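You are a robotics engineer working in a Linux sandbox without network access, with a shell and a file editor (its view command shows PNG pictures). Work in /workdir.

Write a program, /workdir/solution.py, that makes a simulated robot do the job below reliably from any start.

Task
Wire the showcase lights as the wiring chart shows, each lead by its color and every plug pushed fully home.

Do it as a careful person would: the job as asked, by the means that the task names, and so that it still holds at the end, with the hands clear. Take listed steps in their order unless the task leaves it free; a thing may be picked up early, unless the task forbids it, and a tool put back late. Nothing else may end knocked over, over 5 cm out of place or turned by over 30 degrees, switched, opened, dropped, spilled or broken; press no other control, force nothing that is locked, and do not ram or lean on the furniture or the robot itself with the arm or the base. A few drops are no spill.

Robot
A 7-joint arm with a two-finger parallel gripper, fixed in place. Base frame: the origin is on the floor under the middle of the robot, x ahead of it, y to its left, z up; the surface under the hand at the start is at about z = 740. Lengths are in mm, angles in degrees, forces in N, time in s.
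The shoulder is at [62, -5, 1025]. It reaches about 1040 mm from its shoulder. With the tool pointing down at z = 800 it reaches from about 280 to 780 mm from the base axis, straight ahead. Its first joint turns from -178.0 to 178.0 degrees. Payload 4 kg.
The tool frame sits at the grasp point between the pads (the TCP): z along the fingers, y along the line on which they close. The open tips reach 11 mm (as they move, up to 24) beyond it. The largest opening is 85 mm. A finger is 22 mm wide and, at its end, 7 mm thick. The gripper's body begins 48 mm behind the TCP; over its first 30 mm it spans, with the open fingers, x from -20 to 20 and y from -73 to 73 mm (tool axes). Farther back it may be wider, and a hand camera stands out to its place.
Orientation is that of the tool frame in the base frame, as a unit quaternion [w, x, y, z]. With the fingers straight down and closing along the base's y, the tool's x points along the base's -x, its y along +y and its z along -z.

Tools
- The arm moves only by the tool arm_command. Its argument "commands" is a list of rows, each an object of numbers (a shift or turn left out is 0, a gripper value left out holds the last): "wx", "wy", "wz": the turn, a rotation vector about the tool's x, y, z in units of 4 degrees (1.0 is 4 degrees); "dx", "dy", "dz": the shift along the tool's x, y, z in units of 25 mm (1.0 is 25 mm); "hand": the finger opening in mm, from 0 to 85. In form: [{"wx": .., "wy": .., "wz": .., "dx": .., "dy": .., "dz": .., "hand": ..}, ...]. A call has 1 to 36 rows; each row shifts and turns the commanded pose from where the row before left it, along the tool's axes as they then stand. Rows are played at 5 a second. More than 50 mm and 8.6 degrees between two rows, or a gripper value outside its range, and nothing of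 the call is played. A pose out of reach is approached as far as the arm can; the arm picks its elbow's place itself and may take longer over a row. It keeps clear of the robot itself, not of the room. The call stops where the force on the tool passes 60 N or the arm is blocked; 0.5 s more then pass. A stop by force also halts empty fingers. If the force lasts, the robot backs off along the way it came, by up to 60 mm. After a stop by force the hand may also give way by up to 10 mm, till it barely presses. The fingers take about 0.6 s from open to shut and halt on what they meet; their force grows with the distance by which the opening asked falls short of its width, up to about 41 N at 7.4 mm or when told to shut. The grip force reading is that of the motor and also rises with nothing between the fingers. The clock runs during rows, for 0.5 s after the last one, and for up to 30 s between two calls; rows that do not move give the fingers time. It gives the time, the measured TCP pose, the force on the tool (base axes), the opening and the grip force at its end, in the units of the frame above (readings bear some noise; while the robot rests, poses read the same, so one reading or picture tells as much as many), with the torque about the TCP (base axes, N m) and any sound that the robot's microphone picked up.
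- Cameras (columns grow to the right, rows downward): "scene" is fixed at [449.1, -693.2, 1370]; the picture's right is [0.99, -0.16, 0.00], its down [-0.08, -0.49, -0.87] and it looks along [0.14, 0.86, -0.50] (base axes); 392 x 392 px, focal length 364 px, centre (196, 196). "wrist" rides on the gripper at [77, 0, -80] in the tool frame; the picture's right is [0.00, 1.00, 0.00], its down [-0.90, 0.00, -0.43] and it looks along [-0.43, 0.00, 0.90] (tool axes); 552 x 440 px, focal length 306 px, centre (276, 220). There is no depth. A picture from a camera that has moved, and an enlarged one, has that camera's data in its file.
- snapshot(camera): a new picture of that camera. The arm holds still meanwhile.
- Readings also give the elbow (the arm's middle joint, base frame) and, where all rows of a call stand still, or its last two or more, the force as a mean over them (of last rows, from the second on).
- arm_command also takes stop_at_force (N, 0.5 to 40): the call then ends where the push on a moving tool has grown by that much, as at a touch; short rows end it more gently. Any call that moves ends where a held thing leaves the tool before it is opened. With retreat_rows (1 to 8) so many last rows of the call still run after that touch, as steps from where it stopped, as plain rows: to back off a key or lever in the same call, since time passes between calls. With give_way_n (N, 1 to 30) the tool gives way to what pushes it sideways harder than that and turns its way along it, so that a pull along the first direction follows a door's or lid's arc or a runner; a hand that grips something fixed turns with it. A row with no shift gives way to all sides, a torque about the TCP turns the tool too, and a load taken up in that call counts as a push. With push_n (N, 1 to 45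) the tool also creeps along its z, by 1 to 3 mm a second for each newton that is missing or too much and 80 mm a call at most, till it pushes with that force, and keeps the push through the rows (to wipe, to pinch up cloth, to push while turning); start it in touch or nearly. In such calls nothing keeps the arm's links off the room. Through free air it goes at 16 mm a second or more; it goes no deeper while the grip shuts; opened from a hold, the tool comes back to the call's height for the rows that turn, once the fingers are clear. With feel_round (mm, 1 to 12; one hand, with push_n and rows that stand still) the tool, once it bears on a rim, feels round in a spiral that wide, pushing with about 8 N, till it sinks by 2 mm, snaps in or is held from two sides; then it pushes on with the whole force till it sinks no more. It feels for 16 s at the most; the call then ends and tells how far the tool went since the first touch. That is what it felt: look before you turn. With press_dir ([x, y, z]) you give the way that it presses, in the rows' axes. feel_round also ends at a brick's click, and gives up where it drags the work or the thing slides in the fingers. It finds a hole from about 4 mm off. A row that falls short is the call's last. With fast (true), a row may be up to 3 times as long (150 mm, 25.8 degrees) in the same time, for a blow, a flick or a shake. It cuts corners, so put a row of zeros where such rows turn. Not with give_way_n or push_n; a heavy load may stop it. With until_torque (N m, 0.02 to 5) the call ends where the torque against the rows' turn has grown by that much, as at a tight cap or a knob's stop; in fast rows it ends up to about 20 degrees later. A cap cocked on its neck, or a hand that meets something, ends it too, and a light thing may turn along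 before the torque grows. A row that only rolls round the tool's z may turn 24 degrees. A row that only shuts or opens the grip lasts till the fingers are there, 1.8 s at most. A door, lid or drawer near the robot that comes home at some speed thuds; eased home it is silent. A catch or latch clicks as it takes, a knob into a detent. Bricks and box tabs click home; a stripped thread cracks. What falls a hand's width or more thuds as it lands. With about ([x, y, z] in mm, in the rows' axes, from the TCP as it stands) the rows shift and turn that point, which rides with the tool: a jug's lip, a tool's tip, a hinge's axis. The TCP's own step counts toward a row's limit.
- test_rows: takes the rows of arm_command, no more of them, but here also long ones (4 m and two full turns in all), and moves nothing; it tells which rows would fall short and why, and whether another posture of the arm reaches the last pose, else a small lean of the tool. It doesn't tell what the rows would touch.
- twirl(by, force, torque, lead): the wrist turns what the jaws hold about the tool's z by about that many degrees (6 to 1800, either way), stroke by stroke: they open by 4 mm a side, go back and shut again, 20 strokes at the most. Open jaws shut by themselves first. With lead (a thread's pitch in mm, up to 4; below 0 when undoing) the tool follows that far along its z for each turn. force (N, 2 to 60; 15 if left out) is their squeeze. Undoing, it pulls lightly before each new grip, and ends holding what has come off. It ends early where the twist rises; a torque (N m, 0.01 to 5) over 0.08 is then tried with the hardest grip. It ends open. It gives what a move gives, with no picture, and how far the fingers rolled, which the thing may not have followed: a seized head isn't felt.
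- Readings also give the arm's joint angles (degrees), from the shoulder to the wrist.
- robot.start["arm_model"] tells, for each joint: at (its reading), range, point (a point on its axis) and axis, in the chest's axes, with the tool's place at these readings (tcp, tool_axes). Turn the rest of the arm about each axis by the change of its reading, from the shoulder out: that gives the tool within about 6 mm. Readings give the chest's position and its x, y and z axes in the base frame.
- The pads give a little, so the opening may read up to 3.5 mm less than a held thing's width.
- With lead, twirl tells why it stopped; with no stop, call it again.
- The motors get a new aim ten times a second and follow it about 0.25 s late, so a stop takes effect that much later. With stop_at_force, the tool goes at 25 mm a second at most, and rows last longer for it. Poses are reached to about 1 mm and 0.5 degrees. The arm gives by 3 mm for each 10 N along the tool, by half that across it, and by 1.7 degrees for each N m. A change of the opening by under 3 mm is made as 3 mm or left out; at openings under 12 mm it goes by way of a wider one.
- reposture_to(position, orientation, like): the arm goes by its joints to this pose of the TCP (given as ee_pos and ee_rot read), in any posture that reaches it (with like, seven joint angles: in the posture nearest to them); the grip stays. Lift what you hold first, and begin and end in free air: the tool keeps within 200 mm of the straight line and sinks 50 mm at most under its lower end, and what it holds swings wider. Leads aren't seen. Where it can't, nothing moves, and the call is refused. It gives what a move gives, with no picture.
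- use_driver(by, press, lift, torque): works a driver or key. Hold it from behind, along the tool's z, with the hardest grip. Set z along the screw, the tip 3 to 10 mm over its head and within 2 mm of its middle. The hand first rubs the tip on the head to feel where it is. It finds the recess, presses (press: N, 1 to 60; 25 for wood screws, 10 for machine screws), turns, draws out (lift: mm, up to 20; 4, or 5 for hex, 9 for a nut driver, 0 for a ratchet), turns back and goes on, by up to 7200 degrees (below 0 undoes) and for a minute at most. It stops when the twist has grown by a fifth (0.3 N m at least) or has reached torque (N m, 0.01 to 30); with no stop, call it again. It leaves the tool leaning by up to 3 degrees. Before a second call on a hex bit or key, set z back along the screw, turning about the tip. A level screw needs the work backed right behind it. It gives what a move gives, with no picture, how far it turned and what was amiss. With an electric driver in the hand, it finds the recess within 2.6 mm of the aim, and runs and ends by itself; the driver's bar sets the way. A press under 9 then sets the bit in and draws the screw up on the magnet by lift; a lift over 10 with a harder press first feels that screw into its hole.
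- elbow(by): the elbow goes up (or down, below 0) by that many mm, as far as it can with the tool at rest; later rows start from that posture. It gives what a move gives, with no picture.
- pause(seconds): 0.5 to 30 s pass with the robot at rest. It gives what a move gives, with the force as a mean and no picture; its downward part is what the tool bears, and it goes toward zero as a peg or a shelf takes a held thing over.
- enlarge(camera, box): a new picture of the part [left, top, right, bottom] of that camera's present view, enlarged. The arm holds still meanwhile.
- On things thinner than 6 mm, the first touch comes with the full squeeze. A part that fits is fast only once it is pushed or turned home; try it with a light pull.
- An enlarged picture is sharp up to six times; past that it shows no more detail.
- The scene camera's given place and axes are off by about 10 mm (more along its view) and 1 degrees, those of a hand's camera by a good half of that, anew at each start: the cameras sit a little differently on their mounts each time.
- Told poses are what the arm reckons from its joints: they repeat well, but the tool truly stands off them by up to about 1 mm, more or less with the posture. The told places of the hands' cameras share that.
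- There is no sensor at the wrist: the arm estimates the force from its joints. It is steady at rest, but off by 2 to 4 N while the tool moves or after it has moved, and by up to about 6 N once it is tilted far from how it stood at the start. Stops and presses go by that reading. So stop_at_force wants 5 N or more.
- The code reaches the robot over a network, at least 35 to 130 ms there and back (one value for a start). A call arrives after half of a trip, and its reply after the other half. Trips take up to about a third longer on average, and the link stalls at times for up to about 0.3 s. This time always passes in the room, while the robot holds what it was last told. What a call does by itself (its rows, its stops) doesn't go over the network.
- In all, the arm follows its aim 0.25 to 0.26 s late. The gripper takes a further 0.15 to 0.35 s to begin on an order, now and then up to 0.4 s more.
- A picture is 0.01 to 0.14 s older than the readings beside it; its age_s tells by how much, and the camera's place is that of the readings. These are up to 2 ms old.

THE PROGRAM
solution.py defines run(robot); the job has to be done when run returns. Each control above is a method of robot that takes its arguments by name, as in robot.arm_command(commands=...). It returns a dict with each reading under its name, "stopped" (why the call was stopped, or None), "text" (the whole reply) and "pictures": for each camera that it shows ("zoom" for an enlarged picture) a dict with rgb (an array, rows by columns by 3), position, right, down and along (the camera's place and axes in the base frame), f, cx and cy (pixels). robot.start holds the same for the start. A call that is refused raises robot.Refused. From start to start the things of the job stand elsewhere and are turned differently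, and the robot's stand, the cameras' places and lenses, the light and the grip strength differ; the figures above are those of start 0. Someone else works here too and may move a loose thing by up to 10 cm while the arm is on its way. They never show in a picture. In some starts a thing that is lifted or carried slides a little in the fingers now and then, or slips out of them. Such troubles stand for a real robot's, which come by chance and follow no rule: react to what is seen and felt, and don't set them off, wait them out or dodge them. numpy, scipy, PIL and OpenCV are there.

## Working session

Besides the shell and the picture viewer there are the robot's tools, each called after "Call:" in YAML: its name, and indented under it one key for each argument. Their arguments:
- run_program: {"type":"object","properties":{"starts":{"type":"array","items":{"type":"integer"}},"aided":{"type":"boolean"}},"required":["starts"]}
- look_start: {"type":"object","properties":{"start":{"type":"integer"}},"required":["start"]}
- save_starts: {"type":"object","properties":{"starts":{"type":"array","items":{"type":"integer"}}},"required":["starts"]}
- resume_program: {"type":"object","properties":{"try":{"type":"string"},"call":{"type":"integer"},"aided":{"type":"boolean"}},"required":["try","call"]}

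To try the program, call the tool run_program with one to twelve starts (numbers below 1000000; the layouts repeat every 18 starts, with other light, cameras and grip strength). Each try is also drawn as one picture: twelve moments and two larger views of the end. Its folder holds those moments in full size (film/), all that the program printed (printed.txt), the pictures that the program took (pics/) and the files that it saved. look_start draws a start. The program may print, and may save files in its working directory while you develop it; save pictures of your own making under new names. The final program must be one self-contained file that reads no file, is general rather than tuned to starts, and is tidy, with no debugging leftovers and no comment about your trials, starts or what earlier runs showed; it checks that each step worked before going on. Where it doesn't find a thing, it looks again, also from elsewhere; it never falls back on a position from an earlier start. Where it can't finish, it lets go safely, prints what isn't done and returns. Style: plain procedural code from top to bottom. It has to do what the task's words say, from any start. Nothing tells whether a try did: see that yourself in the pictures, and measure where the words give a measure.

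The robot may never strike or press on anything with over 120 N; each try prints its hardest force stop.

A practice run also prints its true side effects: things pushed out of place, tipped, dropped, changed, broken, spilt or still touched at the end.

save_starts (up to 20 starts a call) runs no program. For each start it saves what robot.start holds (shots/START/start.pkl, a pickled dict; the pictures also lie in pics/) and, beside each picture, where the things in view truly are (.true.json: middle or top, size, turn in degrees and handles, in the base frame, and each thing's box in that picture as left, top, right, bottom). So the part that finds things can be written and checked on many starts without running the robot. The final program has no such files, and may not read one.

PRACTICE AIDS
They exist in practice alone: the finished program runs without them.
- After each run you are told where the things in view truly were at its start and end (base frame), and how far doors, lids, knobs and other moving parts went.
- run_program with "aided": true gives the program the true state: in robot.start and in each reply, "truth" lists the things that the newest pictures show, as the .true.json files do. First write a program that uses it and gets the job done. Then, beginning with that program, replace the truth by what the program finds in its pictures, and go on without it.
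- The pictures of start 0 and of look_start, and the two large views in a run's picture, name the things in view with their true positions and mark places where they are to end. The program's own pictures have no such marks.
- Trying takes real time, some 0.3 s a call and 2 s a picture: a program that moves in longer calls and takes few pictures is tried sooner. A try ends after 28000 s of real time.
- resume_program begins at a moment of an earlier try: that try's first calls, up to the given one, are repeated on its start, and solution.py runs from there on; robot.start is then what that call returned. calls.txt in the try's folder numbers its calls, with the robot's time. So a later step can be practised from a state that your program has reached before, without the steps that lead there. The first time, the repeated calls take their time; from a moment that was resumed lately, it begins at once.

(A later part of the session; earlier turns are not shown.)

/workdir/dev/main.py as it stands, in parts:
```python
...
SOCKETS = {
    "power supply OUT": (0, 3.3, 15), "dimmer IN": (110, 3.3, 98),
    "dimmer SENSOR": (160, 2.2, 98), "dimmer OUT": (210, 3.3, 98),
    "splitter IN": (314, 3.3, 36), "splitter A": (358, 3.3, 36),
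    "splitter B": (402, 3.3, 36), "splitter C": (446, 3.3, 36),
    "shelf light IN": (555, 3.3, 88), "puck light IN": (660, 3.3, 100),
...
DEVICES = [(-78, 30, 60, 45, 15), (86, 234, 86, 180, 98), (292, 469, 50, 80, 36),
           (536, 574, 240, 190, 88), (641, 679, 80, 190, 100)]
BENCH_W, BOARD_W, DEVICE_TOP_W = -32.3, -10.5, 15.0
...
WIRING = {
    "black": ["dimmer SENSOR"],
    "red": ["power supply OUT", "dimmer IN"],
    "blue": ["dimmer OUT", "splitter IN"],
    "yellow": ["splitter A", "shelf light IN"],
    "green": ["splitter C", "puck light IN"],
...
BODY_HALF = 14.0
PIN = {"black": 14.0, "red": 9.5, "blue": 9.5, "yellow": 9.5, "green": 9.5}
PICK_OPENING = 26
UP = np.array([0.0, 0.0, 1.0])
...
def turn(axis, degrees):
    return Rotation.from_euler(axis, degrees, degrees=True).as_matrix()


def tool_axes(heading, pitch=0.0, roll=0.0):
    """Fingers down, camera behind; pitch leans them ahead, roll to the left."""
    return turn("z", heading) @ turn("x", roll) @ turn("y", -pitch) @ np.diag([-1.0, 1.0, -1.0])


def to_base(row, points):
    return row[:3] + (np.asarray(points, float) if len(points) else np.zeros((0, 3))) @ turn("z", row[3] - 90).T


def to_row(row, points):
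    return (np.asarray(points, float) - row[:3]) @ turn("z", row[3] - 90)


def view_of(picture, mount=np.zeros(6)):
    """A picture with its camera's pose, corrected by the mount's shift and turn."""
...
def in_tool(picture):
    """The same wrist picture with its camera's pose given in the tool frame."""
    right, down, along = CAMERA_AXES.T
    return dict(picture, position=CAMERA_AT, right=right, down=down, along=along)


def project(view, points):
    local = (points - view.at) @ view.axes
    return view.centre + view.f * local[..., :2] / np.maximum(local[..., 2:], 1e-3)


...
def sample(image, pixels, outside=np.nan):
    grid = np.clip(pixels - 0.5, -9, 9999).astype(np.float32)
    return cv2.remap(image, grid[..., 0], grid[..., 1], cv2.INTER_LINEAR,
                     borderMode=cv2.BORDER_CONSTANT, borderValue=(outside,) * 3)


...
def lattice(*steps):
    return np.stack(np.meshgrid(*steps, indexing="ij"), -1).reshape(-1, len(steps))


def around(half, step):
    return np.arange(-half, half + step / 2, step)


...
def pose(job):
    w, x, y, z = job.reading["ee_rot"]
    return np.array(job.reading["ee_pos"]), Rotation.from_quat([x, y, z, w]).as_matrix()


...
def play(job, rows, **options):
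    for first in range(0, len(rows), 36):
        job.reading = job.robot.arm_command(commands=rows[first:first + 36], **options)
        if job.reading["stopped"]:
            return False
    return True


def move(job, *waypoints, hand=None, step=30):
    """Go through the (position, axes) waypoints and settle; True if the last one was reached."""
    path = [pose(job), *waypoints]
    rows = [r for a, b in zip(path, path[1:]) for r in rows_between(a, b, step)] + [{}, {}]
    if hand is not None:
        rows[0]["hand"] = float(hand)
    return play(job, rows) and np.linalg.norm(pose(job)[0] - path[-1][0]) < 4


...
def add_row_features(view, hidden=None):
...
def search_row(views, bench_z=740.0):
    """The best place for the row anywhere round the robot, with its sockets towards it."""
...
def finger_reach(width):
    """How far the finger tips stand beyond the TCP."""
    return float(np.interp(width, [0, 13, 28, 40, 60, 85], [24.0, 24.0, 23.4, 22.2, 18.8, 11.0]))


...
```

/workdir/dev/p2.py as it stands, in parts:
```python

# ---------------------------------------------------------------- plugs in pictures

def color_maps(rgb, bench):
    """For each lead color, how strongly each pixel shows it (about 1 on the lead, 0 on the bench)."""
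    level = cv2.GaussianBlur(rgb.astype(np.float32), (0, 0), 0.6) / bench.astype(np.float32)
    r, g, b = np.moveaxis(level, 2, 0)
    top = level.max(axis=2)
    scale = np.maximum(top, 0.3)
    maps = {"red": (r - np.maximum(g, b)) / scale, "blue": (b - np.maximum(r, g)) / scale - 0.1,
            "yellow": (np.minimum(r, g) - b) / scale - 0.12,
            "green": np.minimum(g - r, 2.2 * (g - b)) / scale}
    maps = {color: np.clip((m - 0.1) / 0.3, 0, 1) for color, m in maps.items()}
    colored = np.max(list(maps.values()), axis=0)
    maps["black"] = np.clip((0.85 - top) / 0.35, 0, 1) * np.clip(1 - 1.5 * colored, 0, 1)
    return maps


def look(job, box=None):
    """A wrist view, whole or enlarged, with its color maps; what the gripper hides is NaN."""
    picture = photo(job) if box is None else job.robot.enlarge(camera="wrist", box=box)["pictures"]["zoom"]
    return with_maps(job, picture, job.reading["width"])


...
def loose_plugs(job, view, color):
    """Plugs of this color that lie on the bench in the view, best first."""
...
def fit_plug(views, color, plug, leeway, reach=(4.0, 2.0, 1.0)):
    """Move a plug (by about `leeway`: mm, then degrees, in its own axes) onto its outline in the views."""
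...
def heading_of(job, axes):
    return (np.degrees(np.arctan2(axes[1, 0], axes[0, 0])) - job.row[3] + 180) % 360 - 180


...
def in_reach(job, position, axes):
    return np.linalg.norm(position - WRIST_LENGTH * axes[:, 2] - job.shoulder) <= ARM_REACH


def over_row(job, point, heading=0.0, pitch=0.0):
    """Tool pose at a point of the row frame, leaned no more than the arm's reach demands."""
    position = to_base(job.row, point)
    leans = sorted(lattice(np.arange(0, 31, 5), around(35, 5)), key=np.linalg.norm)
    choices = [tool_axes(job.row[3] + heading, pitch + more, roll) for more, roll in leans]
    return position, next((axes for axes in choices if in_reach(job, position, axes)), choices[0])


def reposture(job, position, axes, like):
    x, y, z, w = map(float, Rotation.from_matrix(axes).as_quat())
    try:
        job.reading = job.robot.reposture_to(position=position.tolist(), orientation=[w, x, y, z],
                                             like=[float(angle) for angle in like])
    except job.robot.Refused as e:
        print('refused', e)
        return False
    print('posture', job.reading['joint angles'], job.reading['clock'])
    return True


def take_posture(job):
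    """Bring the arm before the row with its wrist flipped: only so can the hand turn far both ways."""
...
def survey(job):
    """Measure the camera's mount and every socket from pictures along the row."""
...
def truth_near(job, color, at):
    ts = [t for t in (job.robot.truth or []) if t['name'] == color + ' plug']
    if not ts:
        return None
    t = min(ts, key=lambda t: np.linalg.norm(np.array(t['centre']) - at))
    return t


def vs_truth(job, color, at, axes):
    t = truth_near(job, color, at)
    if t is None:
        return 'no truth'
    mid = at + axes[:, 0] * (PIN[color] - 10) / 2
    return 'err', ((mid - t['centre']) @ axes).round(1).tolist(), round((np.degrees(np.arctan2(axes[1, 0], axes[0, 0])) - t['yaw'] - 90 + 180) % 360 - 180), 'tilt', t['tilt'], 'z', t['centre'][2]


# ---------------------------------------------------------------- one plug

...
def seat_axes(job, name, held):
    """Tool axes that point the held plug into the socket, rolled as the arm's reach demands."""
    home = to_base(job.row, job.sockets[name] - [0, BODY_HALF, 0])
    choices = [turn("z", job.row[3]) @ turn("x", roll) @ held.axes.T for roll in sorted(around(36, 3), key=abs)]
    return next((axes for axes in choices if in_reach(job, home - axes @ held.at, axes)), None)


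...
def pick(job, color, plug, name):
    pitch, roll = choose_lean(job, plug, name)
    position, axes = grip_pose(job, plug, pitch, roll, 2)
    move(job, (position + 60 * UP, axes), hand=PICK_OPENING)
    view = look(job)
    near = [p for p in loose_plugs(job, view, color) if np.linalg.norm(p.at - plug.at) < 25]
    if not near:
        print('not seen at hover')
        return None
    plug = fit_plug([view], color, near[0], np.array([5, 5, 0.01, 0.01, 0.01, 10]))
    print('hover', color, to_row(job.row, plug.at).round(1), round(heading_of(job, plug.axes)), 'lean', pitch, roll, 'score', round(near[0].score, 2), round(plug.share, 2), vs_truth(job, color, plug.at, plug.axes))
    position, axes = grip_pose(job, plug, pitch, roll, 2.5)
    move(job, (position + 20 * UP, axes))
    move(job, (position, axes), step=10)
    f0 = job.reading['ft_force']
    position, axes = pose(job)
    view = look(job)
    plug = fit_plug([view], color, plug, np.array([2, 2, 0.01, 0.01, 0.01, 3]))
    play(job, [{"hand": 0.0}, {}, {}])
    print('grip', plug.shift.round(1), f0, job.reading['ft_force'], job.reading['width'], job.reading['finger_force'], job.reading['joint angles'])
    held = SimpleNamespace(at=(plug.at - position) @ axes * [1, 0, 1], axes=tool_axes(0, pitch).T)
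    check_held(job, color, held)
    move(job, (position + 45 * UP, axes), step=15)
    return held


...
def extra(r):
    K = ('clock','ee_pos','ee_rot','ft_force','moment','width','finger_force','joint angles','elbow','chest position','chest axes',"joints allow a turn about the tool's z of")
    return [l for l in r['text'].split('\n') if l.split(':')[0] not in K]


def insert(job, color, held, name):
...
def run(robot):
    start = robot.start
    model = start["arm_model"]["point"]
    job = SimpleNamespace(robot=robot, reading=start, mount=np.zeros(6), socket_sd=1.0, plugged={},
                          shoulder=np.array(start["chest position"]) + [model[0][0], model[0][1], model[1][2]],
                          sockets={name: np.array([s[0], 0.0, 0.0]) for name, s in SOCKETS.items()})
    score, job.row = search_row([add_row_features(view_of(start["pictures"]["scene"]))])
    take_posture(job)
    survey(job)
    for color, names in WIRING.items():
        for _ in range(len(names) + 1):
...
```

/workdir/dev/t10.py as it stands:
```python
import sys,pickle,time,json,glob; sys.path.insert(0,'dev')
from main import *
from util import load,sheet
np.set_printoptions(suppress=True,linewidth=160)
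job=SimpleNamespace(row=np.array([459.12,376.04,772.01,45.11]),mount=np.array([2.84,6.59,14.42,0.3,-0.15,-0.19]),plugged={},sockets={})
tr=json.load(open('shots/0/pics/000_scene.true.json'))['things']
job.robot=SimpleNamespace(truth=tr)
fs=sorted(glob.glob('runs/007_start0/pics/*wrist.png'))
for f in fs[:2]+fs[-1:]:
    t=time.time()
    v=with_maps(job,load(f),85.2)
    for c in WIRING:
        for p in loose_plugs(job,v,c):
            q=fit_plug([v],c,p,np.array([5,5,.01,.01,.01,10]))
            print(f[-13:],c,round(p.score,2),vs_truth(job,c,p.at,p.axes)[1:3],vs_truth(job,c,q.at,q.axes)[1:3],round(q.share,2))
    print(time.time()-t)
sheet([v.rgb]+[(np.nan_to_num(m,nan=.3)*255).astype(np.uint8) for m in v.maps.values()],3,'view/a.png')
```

View /workdir/view/a.png

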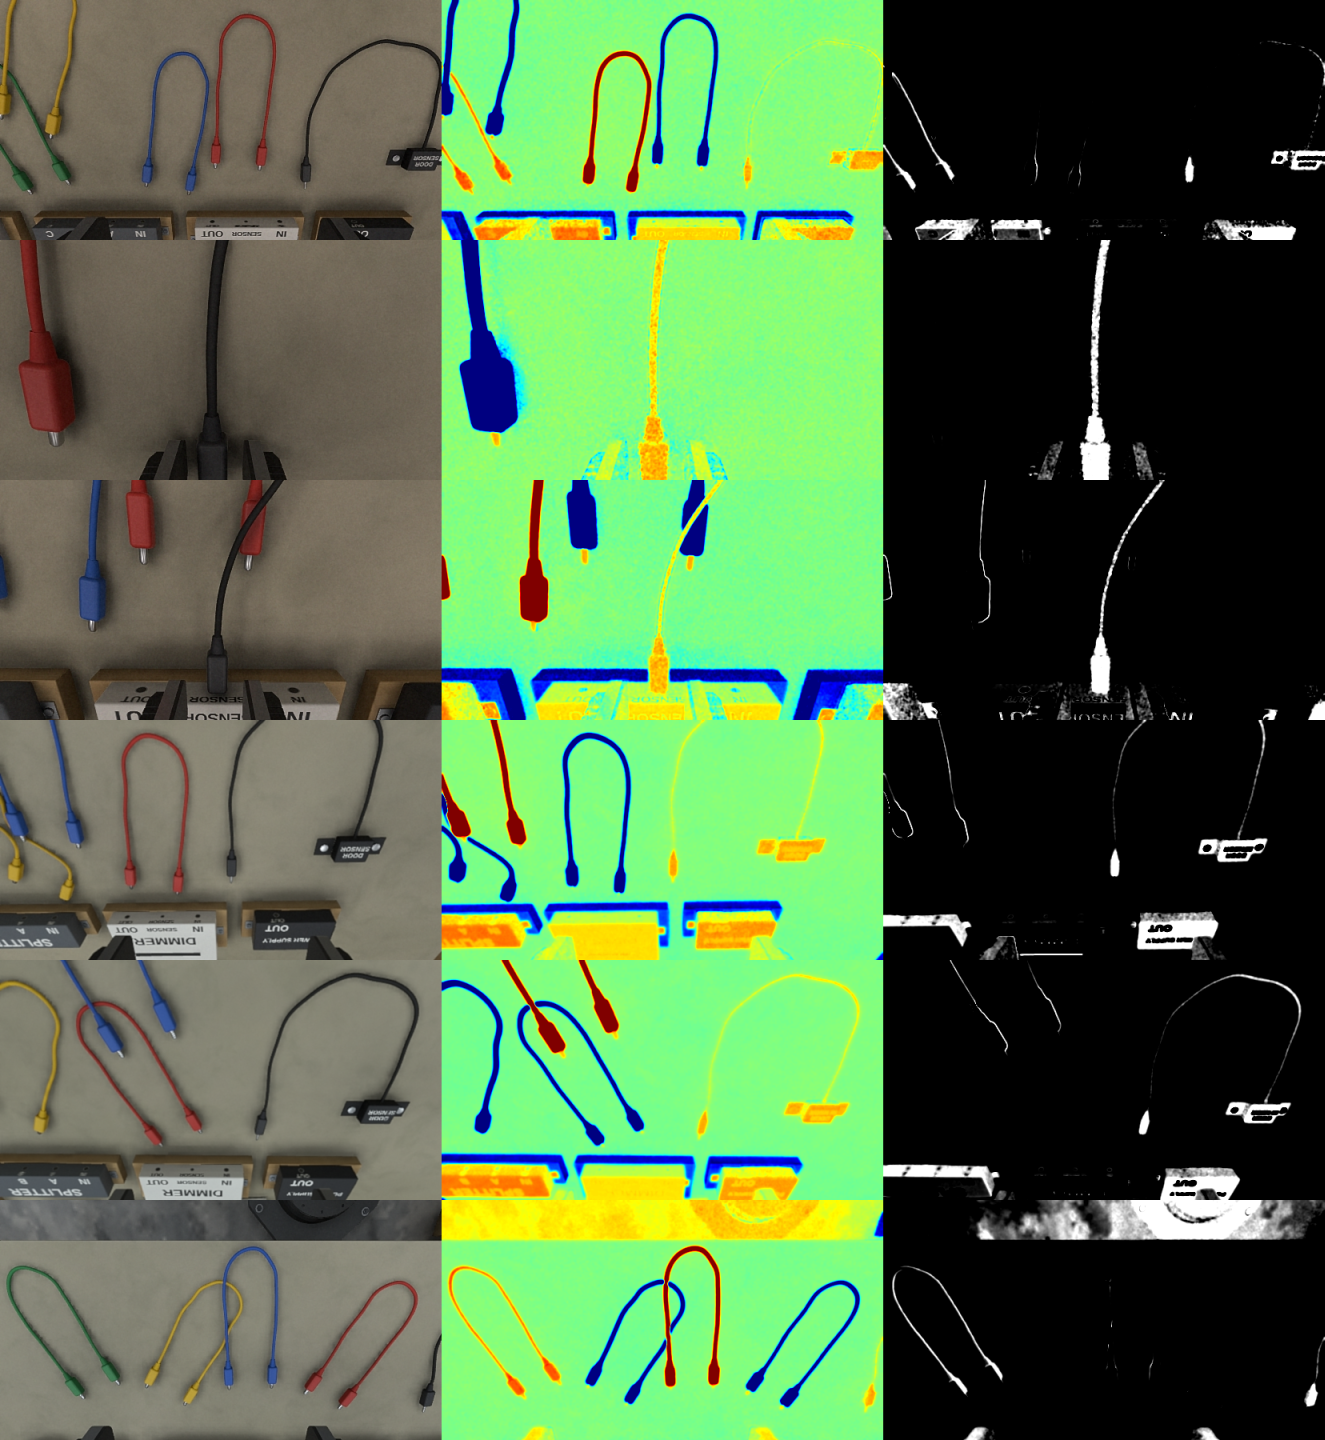

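```bash
cd /workdir; python - <<'E'
s=open('dev/p2.py').read()
a=s.index('def color_maps'); b=s.index('def look(')
s=s[:a]+'''def ramp(values, zero, one):
    return np.clip((values - zero) / (one - zero), 0, 1)


def color_maps(rgb, bench):
    """For each lead color, how strongly each pixel shows it (1 on the lead, 0 on the bench)."""
    level = cv2.GaussianBlur(rgb.astype(np.float32), (0, 0), 0.6) / bench.astype(np.float32)
    r, g, b = np.moveaxis(level, 2, 0)
    top = level.max(axis=2)
    scale = np.maximum(top, 0.3)
    maps = {"red": ramp((r - np.maximum(g, b)) / scale, 0.1, 0.4),
            "blue": ramp((b - np.maximum(r, g)) / scale, 0.2, 0.5),
            "yellow": ramp((np.minimum(r, g) - b) / scale, 0.22, 0.52),
            "green": ramp(np.minimum(g - r, 2.2 * (g - b)) / scale, 0.1, 0.4)}
    colored = cv2.dilate(np.max(list(maps.values()), axis=0), np.ones((3, 3)))
    # Shadows keep the bench's warm hue; black plastic is cooler.
    cool = cv2.GaussianBlur((b - r) / (top + 0.05), (0, 0), 0.7) + 0.5 * np.maximum(0.55 - top, 0)
    maps["black"] = ramp(top, 0.85, 0.62) * ramp(cool, 0.05, 0.15) * ramp(colored, 0.6, 0)
    return maps


'''+s[b:]
a=s.index('# ---------------------------------------------------------------- one plug')
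open('dev/p2.py','w').write(s[:a])
E
cat > dev/p3.py <<'E'
# ---------------------------------------------------------------- room round a plug

def level_axes(job, heading):
    return turn("z", job.row[3] + heading)


def clutter(view, colors, at, axes, xs, ys, z=0.0):
    """Area (mm2) that these colors cover of a patch given in 1 mm steps along the axes."""
    pixels = project(view, at + lattice(xs, ys, [z]) @ axes.T)[None]
    return float(np.nan_to_num(np.max([sample(view.maps[color], pixels) for color in colors], axis=0)).sum())


def others(color):
    return [other for other in WIRING if other != color]


def covered(view, color, plug):
    return clutter(view, others(color), plug.at, plug.axes, around(15, 1), around(6, 1), 7.5) > 12


def crowded(view, color, plug):
    """Whether a cord lies where the finger tips would come down."""
    beside = np.r_[-21:-7, 8:22]
    return clutter(view, others(color), plug.at, plug.axes, around(15, 1), beside, -4.5) \
        + clutter(view, [color], plug.at, plug.axes, around(13, 1), beside[abs(beside) > 11], -4.5) > 20


def hand_fits(job, at, axes):
    """Whether the fingers can come down here clear of the boards and of the seated plugs."""
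    fixed = [lattice(np.arange(left - 18, right + 22, 4), np.arange(-2, 60, 4), [0]) for left, right, *_ in DEVICES]
    fixed += [lattice(SOCKETS[name][0] + around(6, 6), np.arange(-46, 0, 4), [0]) for name in job.plugged]
    offsets = (to_base(job.row, np.concatenate(fixed)) - at) @ axes
    return not (abs(offsets[:, :2]) < [14.5, 27]).all(axis=1).any()


# ---------------------------------------------------------------- taking a plug

def overview(job, u, v=-150, w=230):
    move(job, over_row(job, [u, v, w]), hand=85)
    return look(job)


def search(job, color, count):
    """Look for the lead's loose plugs, from further places until all of them are seen."""
    usual = job.last_seen.get(color, np.mean([SOCKETS[name][0] for name in WIRING[color]]))
    best = []
    for u, v, w in ((np.clip(usual, 80, 540), -120, 210), (150, -150, 230), (350, -150, 230), (550, -150, 230),
                    (620, -90, 150), (400, -80, 150), (200, -80, 150), (0, -90, 150)):
        plugs = loose_plugs(job, overview(job, u, v, w), color)[:count]
        best = max(best, plugs, key=lambda found: sum(plug.score for plug in found))
        if sum(plug.score > 0.7 for plug in best) == count:
            break
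    return best


def grip_pose(job, aim, heading, pitch, roll, clearance):
    """Tool pose that sets the pads on both sides of a point, with their tips just above the bench."""
    axes = tool_axes(job.row[3] + heading, pitch, roll)
    corners = lattice([-11, 11], [-PICK_OPENING / 2 - 7, PICK_OPENING / 2 + 7], [finger_reach(13)])
    height = job.row[2] + BENCH_W + clearance - (corners @ axes.T)[:, 2].min()
    return aim - axes[:, 2] * (height - aim[2]) / -axes[2, 2], axes


def usual_hold(pitch):
    """A plug's pose in the tool frame when it is gripped at this pitch."""
    return SimpleNamespace(at=np.array([-1.5, 0.0, 20.0 + pitch / 5]), axes=tool_axes(0, pitch).T)


def seat_axes(job, name, held):
    """Tool axes that point the held plug into the socket, rolled as the arm's reach demands."""
    home = to_base(job.row, job.sockets[name] - [0, BODY_HALF, 0])
    choices = [level_axes(job, 0) @ turn("x", roll) @ held.axes.T for roll in sorted(around(36, 3), key=abs)]
    return next((axes for axes in choices if in_reach(job, home - axes @ held.at, axes)), None)


def choose_lean(job, plug, name):
    """The least pitch and roll of the hand with which it reaches both the plug and its socket."""
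    leans = sorted(lattice(np.arange(0, 25, 4), around(12, 3)), key=lambda lean: np.hypot(lean[0], 2.5 * lean[1]))
    for most_roll in (22, 37):
        for pitch, roll in leans:
            seat = seat_axes(job, name, usual_hold(pitch))
            if seat is not None and abs(seat[2, 1]) < np.sin(np.radians(most_roll)) \
                    and in_reach(job, *grip_pose(job, plug.at, heading_of(job, plug.axes), pitch, roll, 2)):
                return pitch, roll
    return None


def inspect(job, color, plug, lean):
    """Measure the plug from close above; None if it is no longer there."""
    position, axes = grip_pose(job, plug.at, heading_of(job, plug.axes), *lean, 62)
    move(job, (position, axes), hand=PICK_OPENING)
    views = [look(job)]
    near = [p for p in loose_plugs(job, views[0], color) if np.linalg.norm(p.at - plug.at) < 20]
    if not near:
        print('not seen at hover')
        return None
    plug = fit_plug(views, color, near[0], [5, 5, 0.01, 0.01, 0.01, 10])
    is_covered, is_crowded = covered(views[0], color, plug), crowded(views[0], color, plug)
    print('hover', color, to_row(job.row, plug.at).round(1), round(heading_of(job, plug.axes)), 'lean', lean, 'score', round(near[0].score, 2), round(plug.share, 2), 'covered', is_covered, 'crowded', is_crowded, vs_truth(job, color, plug.at, plug.axes))
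    if is_crowded and not is_covered:
        # It may rest on that cord: two views from the sides give its height and tilt.
        for side in (-45, 45):
            move(job, (position + side * plug.axes[:, 1] + 10 * UP, axes), hand=85)
            views.append(look(job))
        plug = fit_plug(views, color, plug, [3, 3, 2, 3, 6, 5], (2.0, 1.0))
        print('stereo', plug.shift.round(1), round(plug.share, 2), vs_truth(job, color, plug.at, plug.axes))
    plug.covered, plug.crowded = is_covered, is_crowded
    return plug


def hand_view(job, held):
    """An enlarged view of the plug between the fingers, in the tool frame."""
    x, y = project(view_of(in_tool(job.robot.start["pictures"]["wrist"]), job.mount), held.at - [8, 0, 0])
    view = look(job, [int(x) - 75, int(y) - 60, int(x) + 75, int(y) + 60])
    return SimpleNamespace(**vars(view_of(in_tool(view.picture), job.mount)), maps=view.maps)


def holding(job):
    return 11.5 < job.reading["width"] < 14.6


def let_go(job, opening=PICK_OPENING):
    """Open the fingers and draw the hand back along them."""
    play(job, [{"hand": float(opening)}, {}, {}])
    position, axes = pose(job)
    move(job, (position - 25 * axes[:, 2], axes), (position - 25 * axes[:, 2] + 35 * UP, axes), step=15)


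def true_hold(job, color):
    p, R = pose(job)
    t = truth_near(job, color, p)
    if t is None: return 'no truth'
    c = (np.array(t['centre']) - p) @ R
    return 'true centre', c.round(1).tolist(), 'tilt', t['tilt'], 'dyaw', round((t['yaw'] + 90 - np.degrees(np.arctan2(-R[1, 0], -R[0, 0])) + 180) % 360 - 180)


def take(job, color, plug, lean):
    """Grip the plug's body; its pose in the tool frame, or None if the grip is no good."""
    position, axes = grip_pose(job, plug.at - 1.5 * plug.axes[:, 0], heading_of(job, plug.axes), *lean,
                               5.0 if plug.crowded else 2.2)
    if not move(job, (position + 55 * UP, axes), (position + 22 * UP, axes), hand=PICK_OPENING):
        print('not reached', extra(job.reading))
        return None
    if move(job, (position, axes), step=8, stop_at_force=8):
        position, axes = pose(job)
        play(job, [{"hand": 0.0}, {}, {}])
    print('grip', job.reading['ft_force'], job.reading['width'], job.reading['finger_force'], job.reading['joint angles'], job.reading['stopped'])
    if holding(job):
        tilt = np.degrees(np.arcsin(plug.axes[2, 0]))
        held = SimpleNamespace(at=(plug.at - position) @ axes * [1, 0, 1], axes=tool_axes(0, lean[0] - tilt).T)
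        view = hand_view(job, held)
        held = fit_plug([view], color, held, [4, 0.01, 0.01, 0.01, 0.01, 0.01])
        held.view = view
        print('held', held.at.round(1), held.shift.round(2)[0], held.fitting, round(held.share, 2), covered(view, color, held), true_hold(job, color))
        if held.fitting >= 8 and abs(held.shift[0]) < 4 and not covered(view, color, held):
            held.taken_at = position, axes
            return held
    let_go(job)
    return None


def put_back(job, held):
    """Lay the plug down again where it was taken from."""
    position, axes = held.taken_at
    here, here_axes = pose(job)
    back = here - 25 * level_axes(job, 0)[:, 0] * (to_row(job.row, here)[1] > -55)
    back[2] = max(back[2], position[2] + 45)
    for waypoint in ((back, here_axes), (position + 45 * UP, axes), (position + 2 * UP, axes)):
        if holding(job):
            move(job, waypoint, step=15, stop_at_force=10)
    let_go(job)


# ---------------------------------------------------------------- freeing a plug

def cord_behind(job, view, color, plug):
    """Points on the plug's cord, 8 mm apart, each with the heading that leads along it to the plug."""
    at, heading = plug.at - 24 * plug.axes[:, 0], heading_of(job, plug.axes)
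    at[2] = job.row[2] + BENCH_W + 3
    trail = []
    for _ in range(14):
        headings = heading + around(30, 3)
        lines = np.array([at - np.arange(4, 21, 2)[:, None] * level_axes(job, h)[:, 0] for h in headings])
        shown = np.nan_to_num(sample(view.maps[color], project(view, lines))).mean(axis=1)
        if shown.max() < 0.35:
            break
        heading = np.average(headings, weights=np.maximum(shown - 0.8 * shown.max(), 0))
        at = at - 8 * level_axes(job, heading)[:, 0]
        trail.append((at, heading))
    return trail


def plan_drag(job, view, color, plug):
    """Where to take the plug's cord and where to pull it, so that the plug ends up lying free."""
    plans = []
    for k, (at, heading) in enumerate(cord_behind(job, view, color, plug)):
        axes, behind = level_axes(job, heading), 32 + 8 * k
        if not hand_fits(job, at, axes):
            continue
        at_grip = clutter(view, others(color), at, axes, around(14, 1), around(17, 1)) \
            + clutter(view, [color], at, axes, around(12, 1), np.r_[-16:-6, 7:17])
        for swing, pull in lattice(around(90, 15), [35, 55, 75, 95, 115]):
            new_axes = level_axes(job, heading + swing)
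            goal = at - pull * new_axes[:, 0]
            landing = goal + behind * new_axes[:, 0]
            if pull < behind - 10 or to_row(job.row, goal)[1] < -255 or not hand_fits(job, landing, new_axes):
                continue
            at_landing = clutter(view, others(color), landing, new_axes, around(30, 1), around(27, 1))
            askew = abs(heading_of(job, new_axes))
            cost = 3 * at_grip + at_landing + 0.3 * (behind + pull) + 0.4 * abs(swing) + 0.3 * askew \
                + 3 * max(askew - 60, 0) + 2 * max(np.linalg.norm((landing - job.shoulder)[:2]) - 720, 0) \
                + sum(60 for tried in job.dragged if np.linalg.norm(tried - at) < 10)
            plans.append((cost, at, heading, goal, swing))
    return min(plans, key=lambda plan: plan[0], default=None)


def drag(job, color, plug):
    """Pull a plug that cannot be gripped where it lies to a free spot by its cord."""
    u, v, _ = to_row(job.row, plug.at - 40 * plug.axes[:, 0])
    view = overview(job, u, min(v + 10, -60), 150)
    near = [p for p in loose_plugs(job, view, color) if np.linalg.norm(p.at - plug.at) < 20]
    plan = near and plan_drag(job, view, color, fit_plug([view], color, near[0], [5, 5, 0.01, 0.01, 0.01, 10]))
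    if not plan:
        print('no drag plan', len(near))
        return
    cost, at, heading, goal, swing = plan
    print('drag', round(cost), to_row(job.row, at).round(), round(heading), to_row(job.row, goal).round(), swing)
    job.dragged.append(at)
    heading = (heading + swing / 2 + 100) % 180 - 100 - swing / 2
    leans = sorted(lattice(around(20, 5), around(10, 5)), key=lambda lean: np.hypot(lean[0], 2.5 * lean[1]))
    lean = next((lean for lean in leans if in_reach(job, *grip_pose(job, at, heading, *lean, 0))), leans[0])
    position, axes = grip_pose(job, at, heading, *lean, 0.5)
    if move(job, (position + 60 * UP, axes), (position + 25 * UP, axes), hand=18):
        move(job, (position, axes), step=8, stop_at_force=8)
        print('at cord', (pose(job)[0] - position).round(1), job.reading['ft_force'], job.reading['stopped'])
        if abs(pose(job)[0][2] - position[2]) < 2:
            play(job, [{"hand": 0.0}, {}, {}])
            print('cord grip', job.reading['width'], job.reading['finger_force'])
            if 1 < job.reading["width"] < 8:
                move(job, (position + 6 * UP, axes), grip_pose(job, goal, heading + swing, *lean, 6.5), step=12, stop_at_force=10)
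                print('dragged', job.reading['width'], job.reading['ft_force'], job.reading['stopped'])
    let_go(job, 18)


# ---------------------------------------------------------------- plugging in

def extra(r):
    K = ('clock','ee_pos','ee_rot','ft_force','moment','width','finger_force','joint angles','elbow','chest position','chest axes',"joints allow a turn about the tool's z of")
    return [l for l in r['text'].split('\n') if l.split(':')[0] not in K]


def push(job, **options):
    """Push the held plug straight into the row; True if it was heard to snap home."""
    inward = level_axes(job, 0)[:, 0] @ pose(job)[1]
    play(job, [{}] * 12, push_n=24, press_dir=inward.tolist(), **options)
    print('pushed', options, to_row(job.row, pose(job)[0]).round(1), (np.array(job.reading['ft_force']) @ turn('z', job.row[3] - 90)).round(1), job.reading['clock'], extra(job.reading))
    return "snap" in job.reading["text"]


def plug_in(job, color, held, name):
    """Carry the held plug to its socket and push it home; True if it snapped in."""
    axes = seat_axes(job, name, held)
    if axes is None:
        return False
    inward = level_axes(job, 0)[:, 0]
    tip = held.at + held.axes[:, 0] * (BODY_HALF + PIN[color])
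    touch = to_base(job.row, job.sockets[name]) - axes @ tip
    position, taken_axes = held.taken_at
    if not move(job, (position + 48 * UP, taken_axes), (touch - 45 * inward + 25 * UP, axes),
                (touch - 12 * inward + 12 * UP, axes), (touch - 10 * inward, axes), step=20, stop_at_force=12):
        print('carry stopped', job.reading['width'], job.reading['ft_force'], extra(job.reading))
        return False
    view = hand_view(job, held)
    seen = fit_plug([view], color, held, [4, 0.01, 0.01, 0.01, 0.01, 0.01])
    free = [fit_plug([v], color, held, [3, 0.01, 3, 0.01, 6, 0.01]) for v in (held.view, view)]
    print('carried', seen.shift.round(2)[0], seen.fitting, round(seen.share, 2), 'free', (free[1].shift - free[0].shift).round(1)[[0, 2, 4]], job.reading['width'], true_hold(job, color))
    if not holding(job) or abs(seen.shift[0]) > 2.5 or seen.fitting < 0.4 * held.fitting:
        return False
    for feel in (False, True):
        move(job, (touch - 2 * inward, axes), step=8)
        print('before', ((pose(job)[0] - touch) @ turn('z', job.row[3] - 90)).round(1), 'touch', to_row(job.row, touch).round(1))
        if (feel and push(job, feel_round=4)) or (holding(job) and push(job)):
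            return True
        if not (holding(job) and move(job, (touch - 6 * inward, axes), step=5)):
            break
    return False


def seat_of(job, view, name):
    """The socket's plug as the view shows it, or None if there is none."""
    home = SimpleNamespace(at=to_base(job.row, job.sockets[name] - [0, BODY_HALF, 0]), axes=level_axes(job, 0))
    plug = fit_plug([view], job.plugged[name], home, [5, 1, 0.01, 8, 0.01, 2], (6.0, 3.0, 1.5, 1.0))
    print('seated', name, plug.shift.round(2), plug.fitting, round(plug.share, 2), vs_truth(job, job.plugged[name], home.at, home.axes))
    return plug if plug.share > 0.35 else None


def check_seats(job):
    """Look at every plugged socket; push again what stands out, and forget what has come out."""
    for name in sorted(job.plugged, key=lambda name: SOCKETS[name][0]):
        plug = seat_of(job, overview(job, SOCKETS[name][0], -35, 75), name)


def wire_one(job, color, stuck):
    """One try at seating the lead's next plug; True if it was seated."""
    free = [name for name in WIRING[color] if name not in job.plugged]
    plugs = sorted(search(job, color, len(free)), key=lambda plug: to_row(job.row, plug.at)[0])
    print('==', color, [(to_row(job.row, p.at)[:2].round().tolist(), round(heading_of(job, p.axes)), round(float(p.score), 2)) for p in plugs], job.reading['clock'])
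    if not plugs:
        return False
    places, goals = [to_row(job.row, plug.at)[0] for plug in plugs], [SOCKETS[name][0] for name in free]
    job.last_seen[color] = np.mean(places)
    # The left plug goes to the left socket. The one that need not pass the other goes first.
    left_first = abs(goals[0] - places[0]) + 500 * (goals[0] > places[-1] - 30) \
        <= abs(goals[-1] - places[-1]) + 500 * (goals[-1] < places[0] + 30)
    plug, name = (plugs[0], free[0]) if left_first else (plugs[-1], free[-1])
    lean = choose_lean(job, plug, name)
    if not stuck and lean is not None and -120 < heading_of(job, plug.axes) < 90:
        plug = inspect(job, color, plug, lean)
        if plug is None:
            return False
        if not plug.covered and hand_fits(job, plug.at, plug.axes):
            held = take(job, color, plug, lean)
            if held is None:
                return False
            if plug_in(job, color, held, name):
                job.plugged[name] = color
                let_go(job)
                return True
            put_back(job, held)
            return False
    drag(job, color, plug)
    return False


def run(robot):
    start = robot.start
    model = start["arm_model"]["point"]
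    job = SimpleNamespace(robot=robot, reading=start, mount=np.zeros(6), socket_sd=1.0, plugged={}, last_seen={}, dragged=[],
                          shoulder=np.array(start["chest position"]) + [model[0][0], model[0][1], model[1][2]],
                          sockets={name: np.array([s[0], 0.0, 0.0]) for name, s in SOCKETS.items()})
    score, job.row = search_row([add_row_features(view_of(start["pictures"]["scene"]))])
    take_posture(job)
    survey(job)
    for color in ["red", "black", "blue", "yellow", "green"]:
        failures = 0
        while failures < 8 and any(name not in job.plugged for name in WIRING[color]):
            failures = 0 if wire_one(job, color, stuck=failures % 3 == 2) else failures + 1
    check_seats(job)
    overview(job, 330)
    print('DONE', len(job.plugged), job.reading['clock'])
E
python - <<'E'
s=open('/workdir/dev/p1.py').read()
s=s.replace('def move(job, *waypoints, hand=None, step=30):','def move(job, *waypoints, hand=None, step=30, **options):').replace('return play(job, rows) and np','return play(job, rows, **options) and np')
open('/workdir/dev/p1.py','w').write(s)
E
cat dev/p1.py dev/p2.py dev/p3.py > dev/main.py; python -c "
import sys; sys.path.insert(0,'dev'); import main"; python dev/t10.py | grep -E 'black|^[0-9.]+$'
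```

```text
2.814141035079956
006_wrist.png black 0.98 ([1.4, 2.2, 0.2], 4) ([-0.3, 2.0, 0.2], 7) 0.44
2.6628148555755615
023_wrist.png black 0.96 ([3.0, 0.1, 0.2], -6) ([-0.6, -0.0, 0.2], -3) 0.56
023_wrist.png black 0.65 ([181.1, 32.0, 0.2], 84) ([178.2, 48.1, 0.2], 78) 0.26
023_wrist.png black 0.59 ([85.3, 119.5, 0.2], 34) ([79.2, 123.4, 0.2], 32) 0.25
2.6210951805114746
```

Call:
run_program:
  starts: [0,7]
  aided: true

```text
start 0: the program ran to its end; ended at 491 s after 249 calls; force stops 0; side effects: none; picture: runs/009_start0/film.png
truly, at the start (base frame, mm): red lead middle [440.0, 119.0, 744.0]; red plug middle [492.0, 209.0, 746.0], turned -48.0 degrees; red plug middle [535.0, 162.0, 746.0], turned -48.0 degrees; blue lead middle [527.0, 86.0, 744.0]; blue plug middle [593.0, 166.0, 746.0], turned -57.0 degrees; blue plug middle [627.0, 112.0, 746.0], turned -57.0 degrees; yellow lead middle [576.0, -85.0, 744.0]; yellow plug middle [658.0, -21.0, 746.0], turned -70.0 degrees; yellow plug middle [680.0, -82.0, 746.0], turned -70.0 degrees; green lead middle [691.0, -80.0, 744.0]; green plug middle [713.0, 22.0, 746.0], turned -30.0 degrees; green plug middle [769.0, -11.0, 746.0], turned -30.0 degrees; sensor lead middle [331.0, 250.0, 743.0]; black plug middle [465.0, 277.0, 746.0], turned -39.0 degrees
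truly, at the end (base frame, mm): red lead middle [423.0, 257.0, 759.0]; red plug middle [451.0, 366.0, 771.0], turned -45.0 degrees; red plug middle [529.0, 288.0, 771.0], turned -45.0 degrees; blue lead middle [568.0, 112.0, 758.0]; blue plug middle [599.0, 218.0, 771.0], turned -45.0 degrees; blue plug middle [673.0, 144.0, 772.0], turned -45.0 degrees; yellow lead middle [825.0, -226.0, 744.0]; yellow plug middle [702.0, -260.0, 746.0], turned 87.0 degrees; yellow plug middle [784.0, -109.0, 747.0], turned 45.0 degrees; green lead middle [785.0, -82.0, 756.0]; green plug middle [766.0, 51.0, 771.0], turned -45.0 degrees; green plug middle [917.0, -101.0, 771.0], turned -45.0 degrees; sensor lead middle [394.0, 249.0, 750.0]; black plug middle [566.0, 255.0, 771.0], turned -45.0 degrees; wiring chart middle [804.0, 325.0, 873.0], turned -55.0 degrees

start 7: the program ran to its end; ended at 751 s after 379 calls; force stops 0; side effects: none; picture: runs/009_start7/film.png
truly, at the start (base frame, mm): red lead middle [473.0, 124.0, 744.0]; red plug middle [521.0, 217.0, 746.0], turned -45.0 degrees; red plug middle [566.0, 172.0, 746.0], turned -45.0 degrees; blue lead middle [552.0, 31.0, 744.0]; blue plug middle [609.0, 118.0, 746.0], turned -51.0 degrees; blue plug middle [650.0, 68.0, 746.0], turned -51.0 degrees; yellow lead middle [635.0, 67.0, 744.0]; yellow plug middle [728.0, 115.0, 746.0], turned -81.0 degrees; yellow plug middle [738.0, 52.0, 746.0], turned -81.0 degrees; green lead middle [653.0, -131.0, 743.0]; green plug middle [743.0, -80.0, 746.0], turned -78.0 degrees; green plug middle [756.0, -142.0, 746.0], turned -78.0 degrees; sensor lead middle [360.0, 285.0, 743.0]; black plug middle [499.0, 302.0, 746.0], turned -49.0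 degrees
truly, at the end (base frame, mm): red lead middle [459.0, 292.0, 759.0]; red plug middle [486.0, 401.0, 771.0], turned -45.0 degrees; red plug middle [564.0, 324.0, 771.0], turned -45.0 degrees; blue lead middle [602.0, 149.0, 758.0]; blue plug middle [635.0, 253.0, 771.0], turned -45.0 degrees; blue plug middle [708.0, 179.0, 772.0], turned -45.0 degrees; yellow lead middle [715.0, -254.0, 740.0]; yellow plug middle [682.0, -153.0, 746.0], turned -1.0 degrees; yellow plug middle [744.0, -157.0, 746.0], turned 6.0 degrees; green lead middle [820.0, -48.0, 759.0]; green plug middle [802.0, 86.0, 771.0], turned -45.0 degrees; green plug middle [953.0, -65.0, 771.0], turned -45.0 degrees; sensor lead middle [429.0, 284.0, 750.0]; black plug middle [601.0, 290.0, 771.0], turned -45.0 degrees
```

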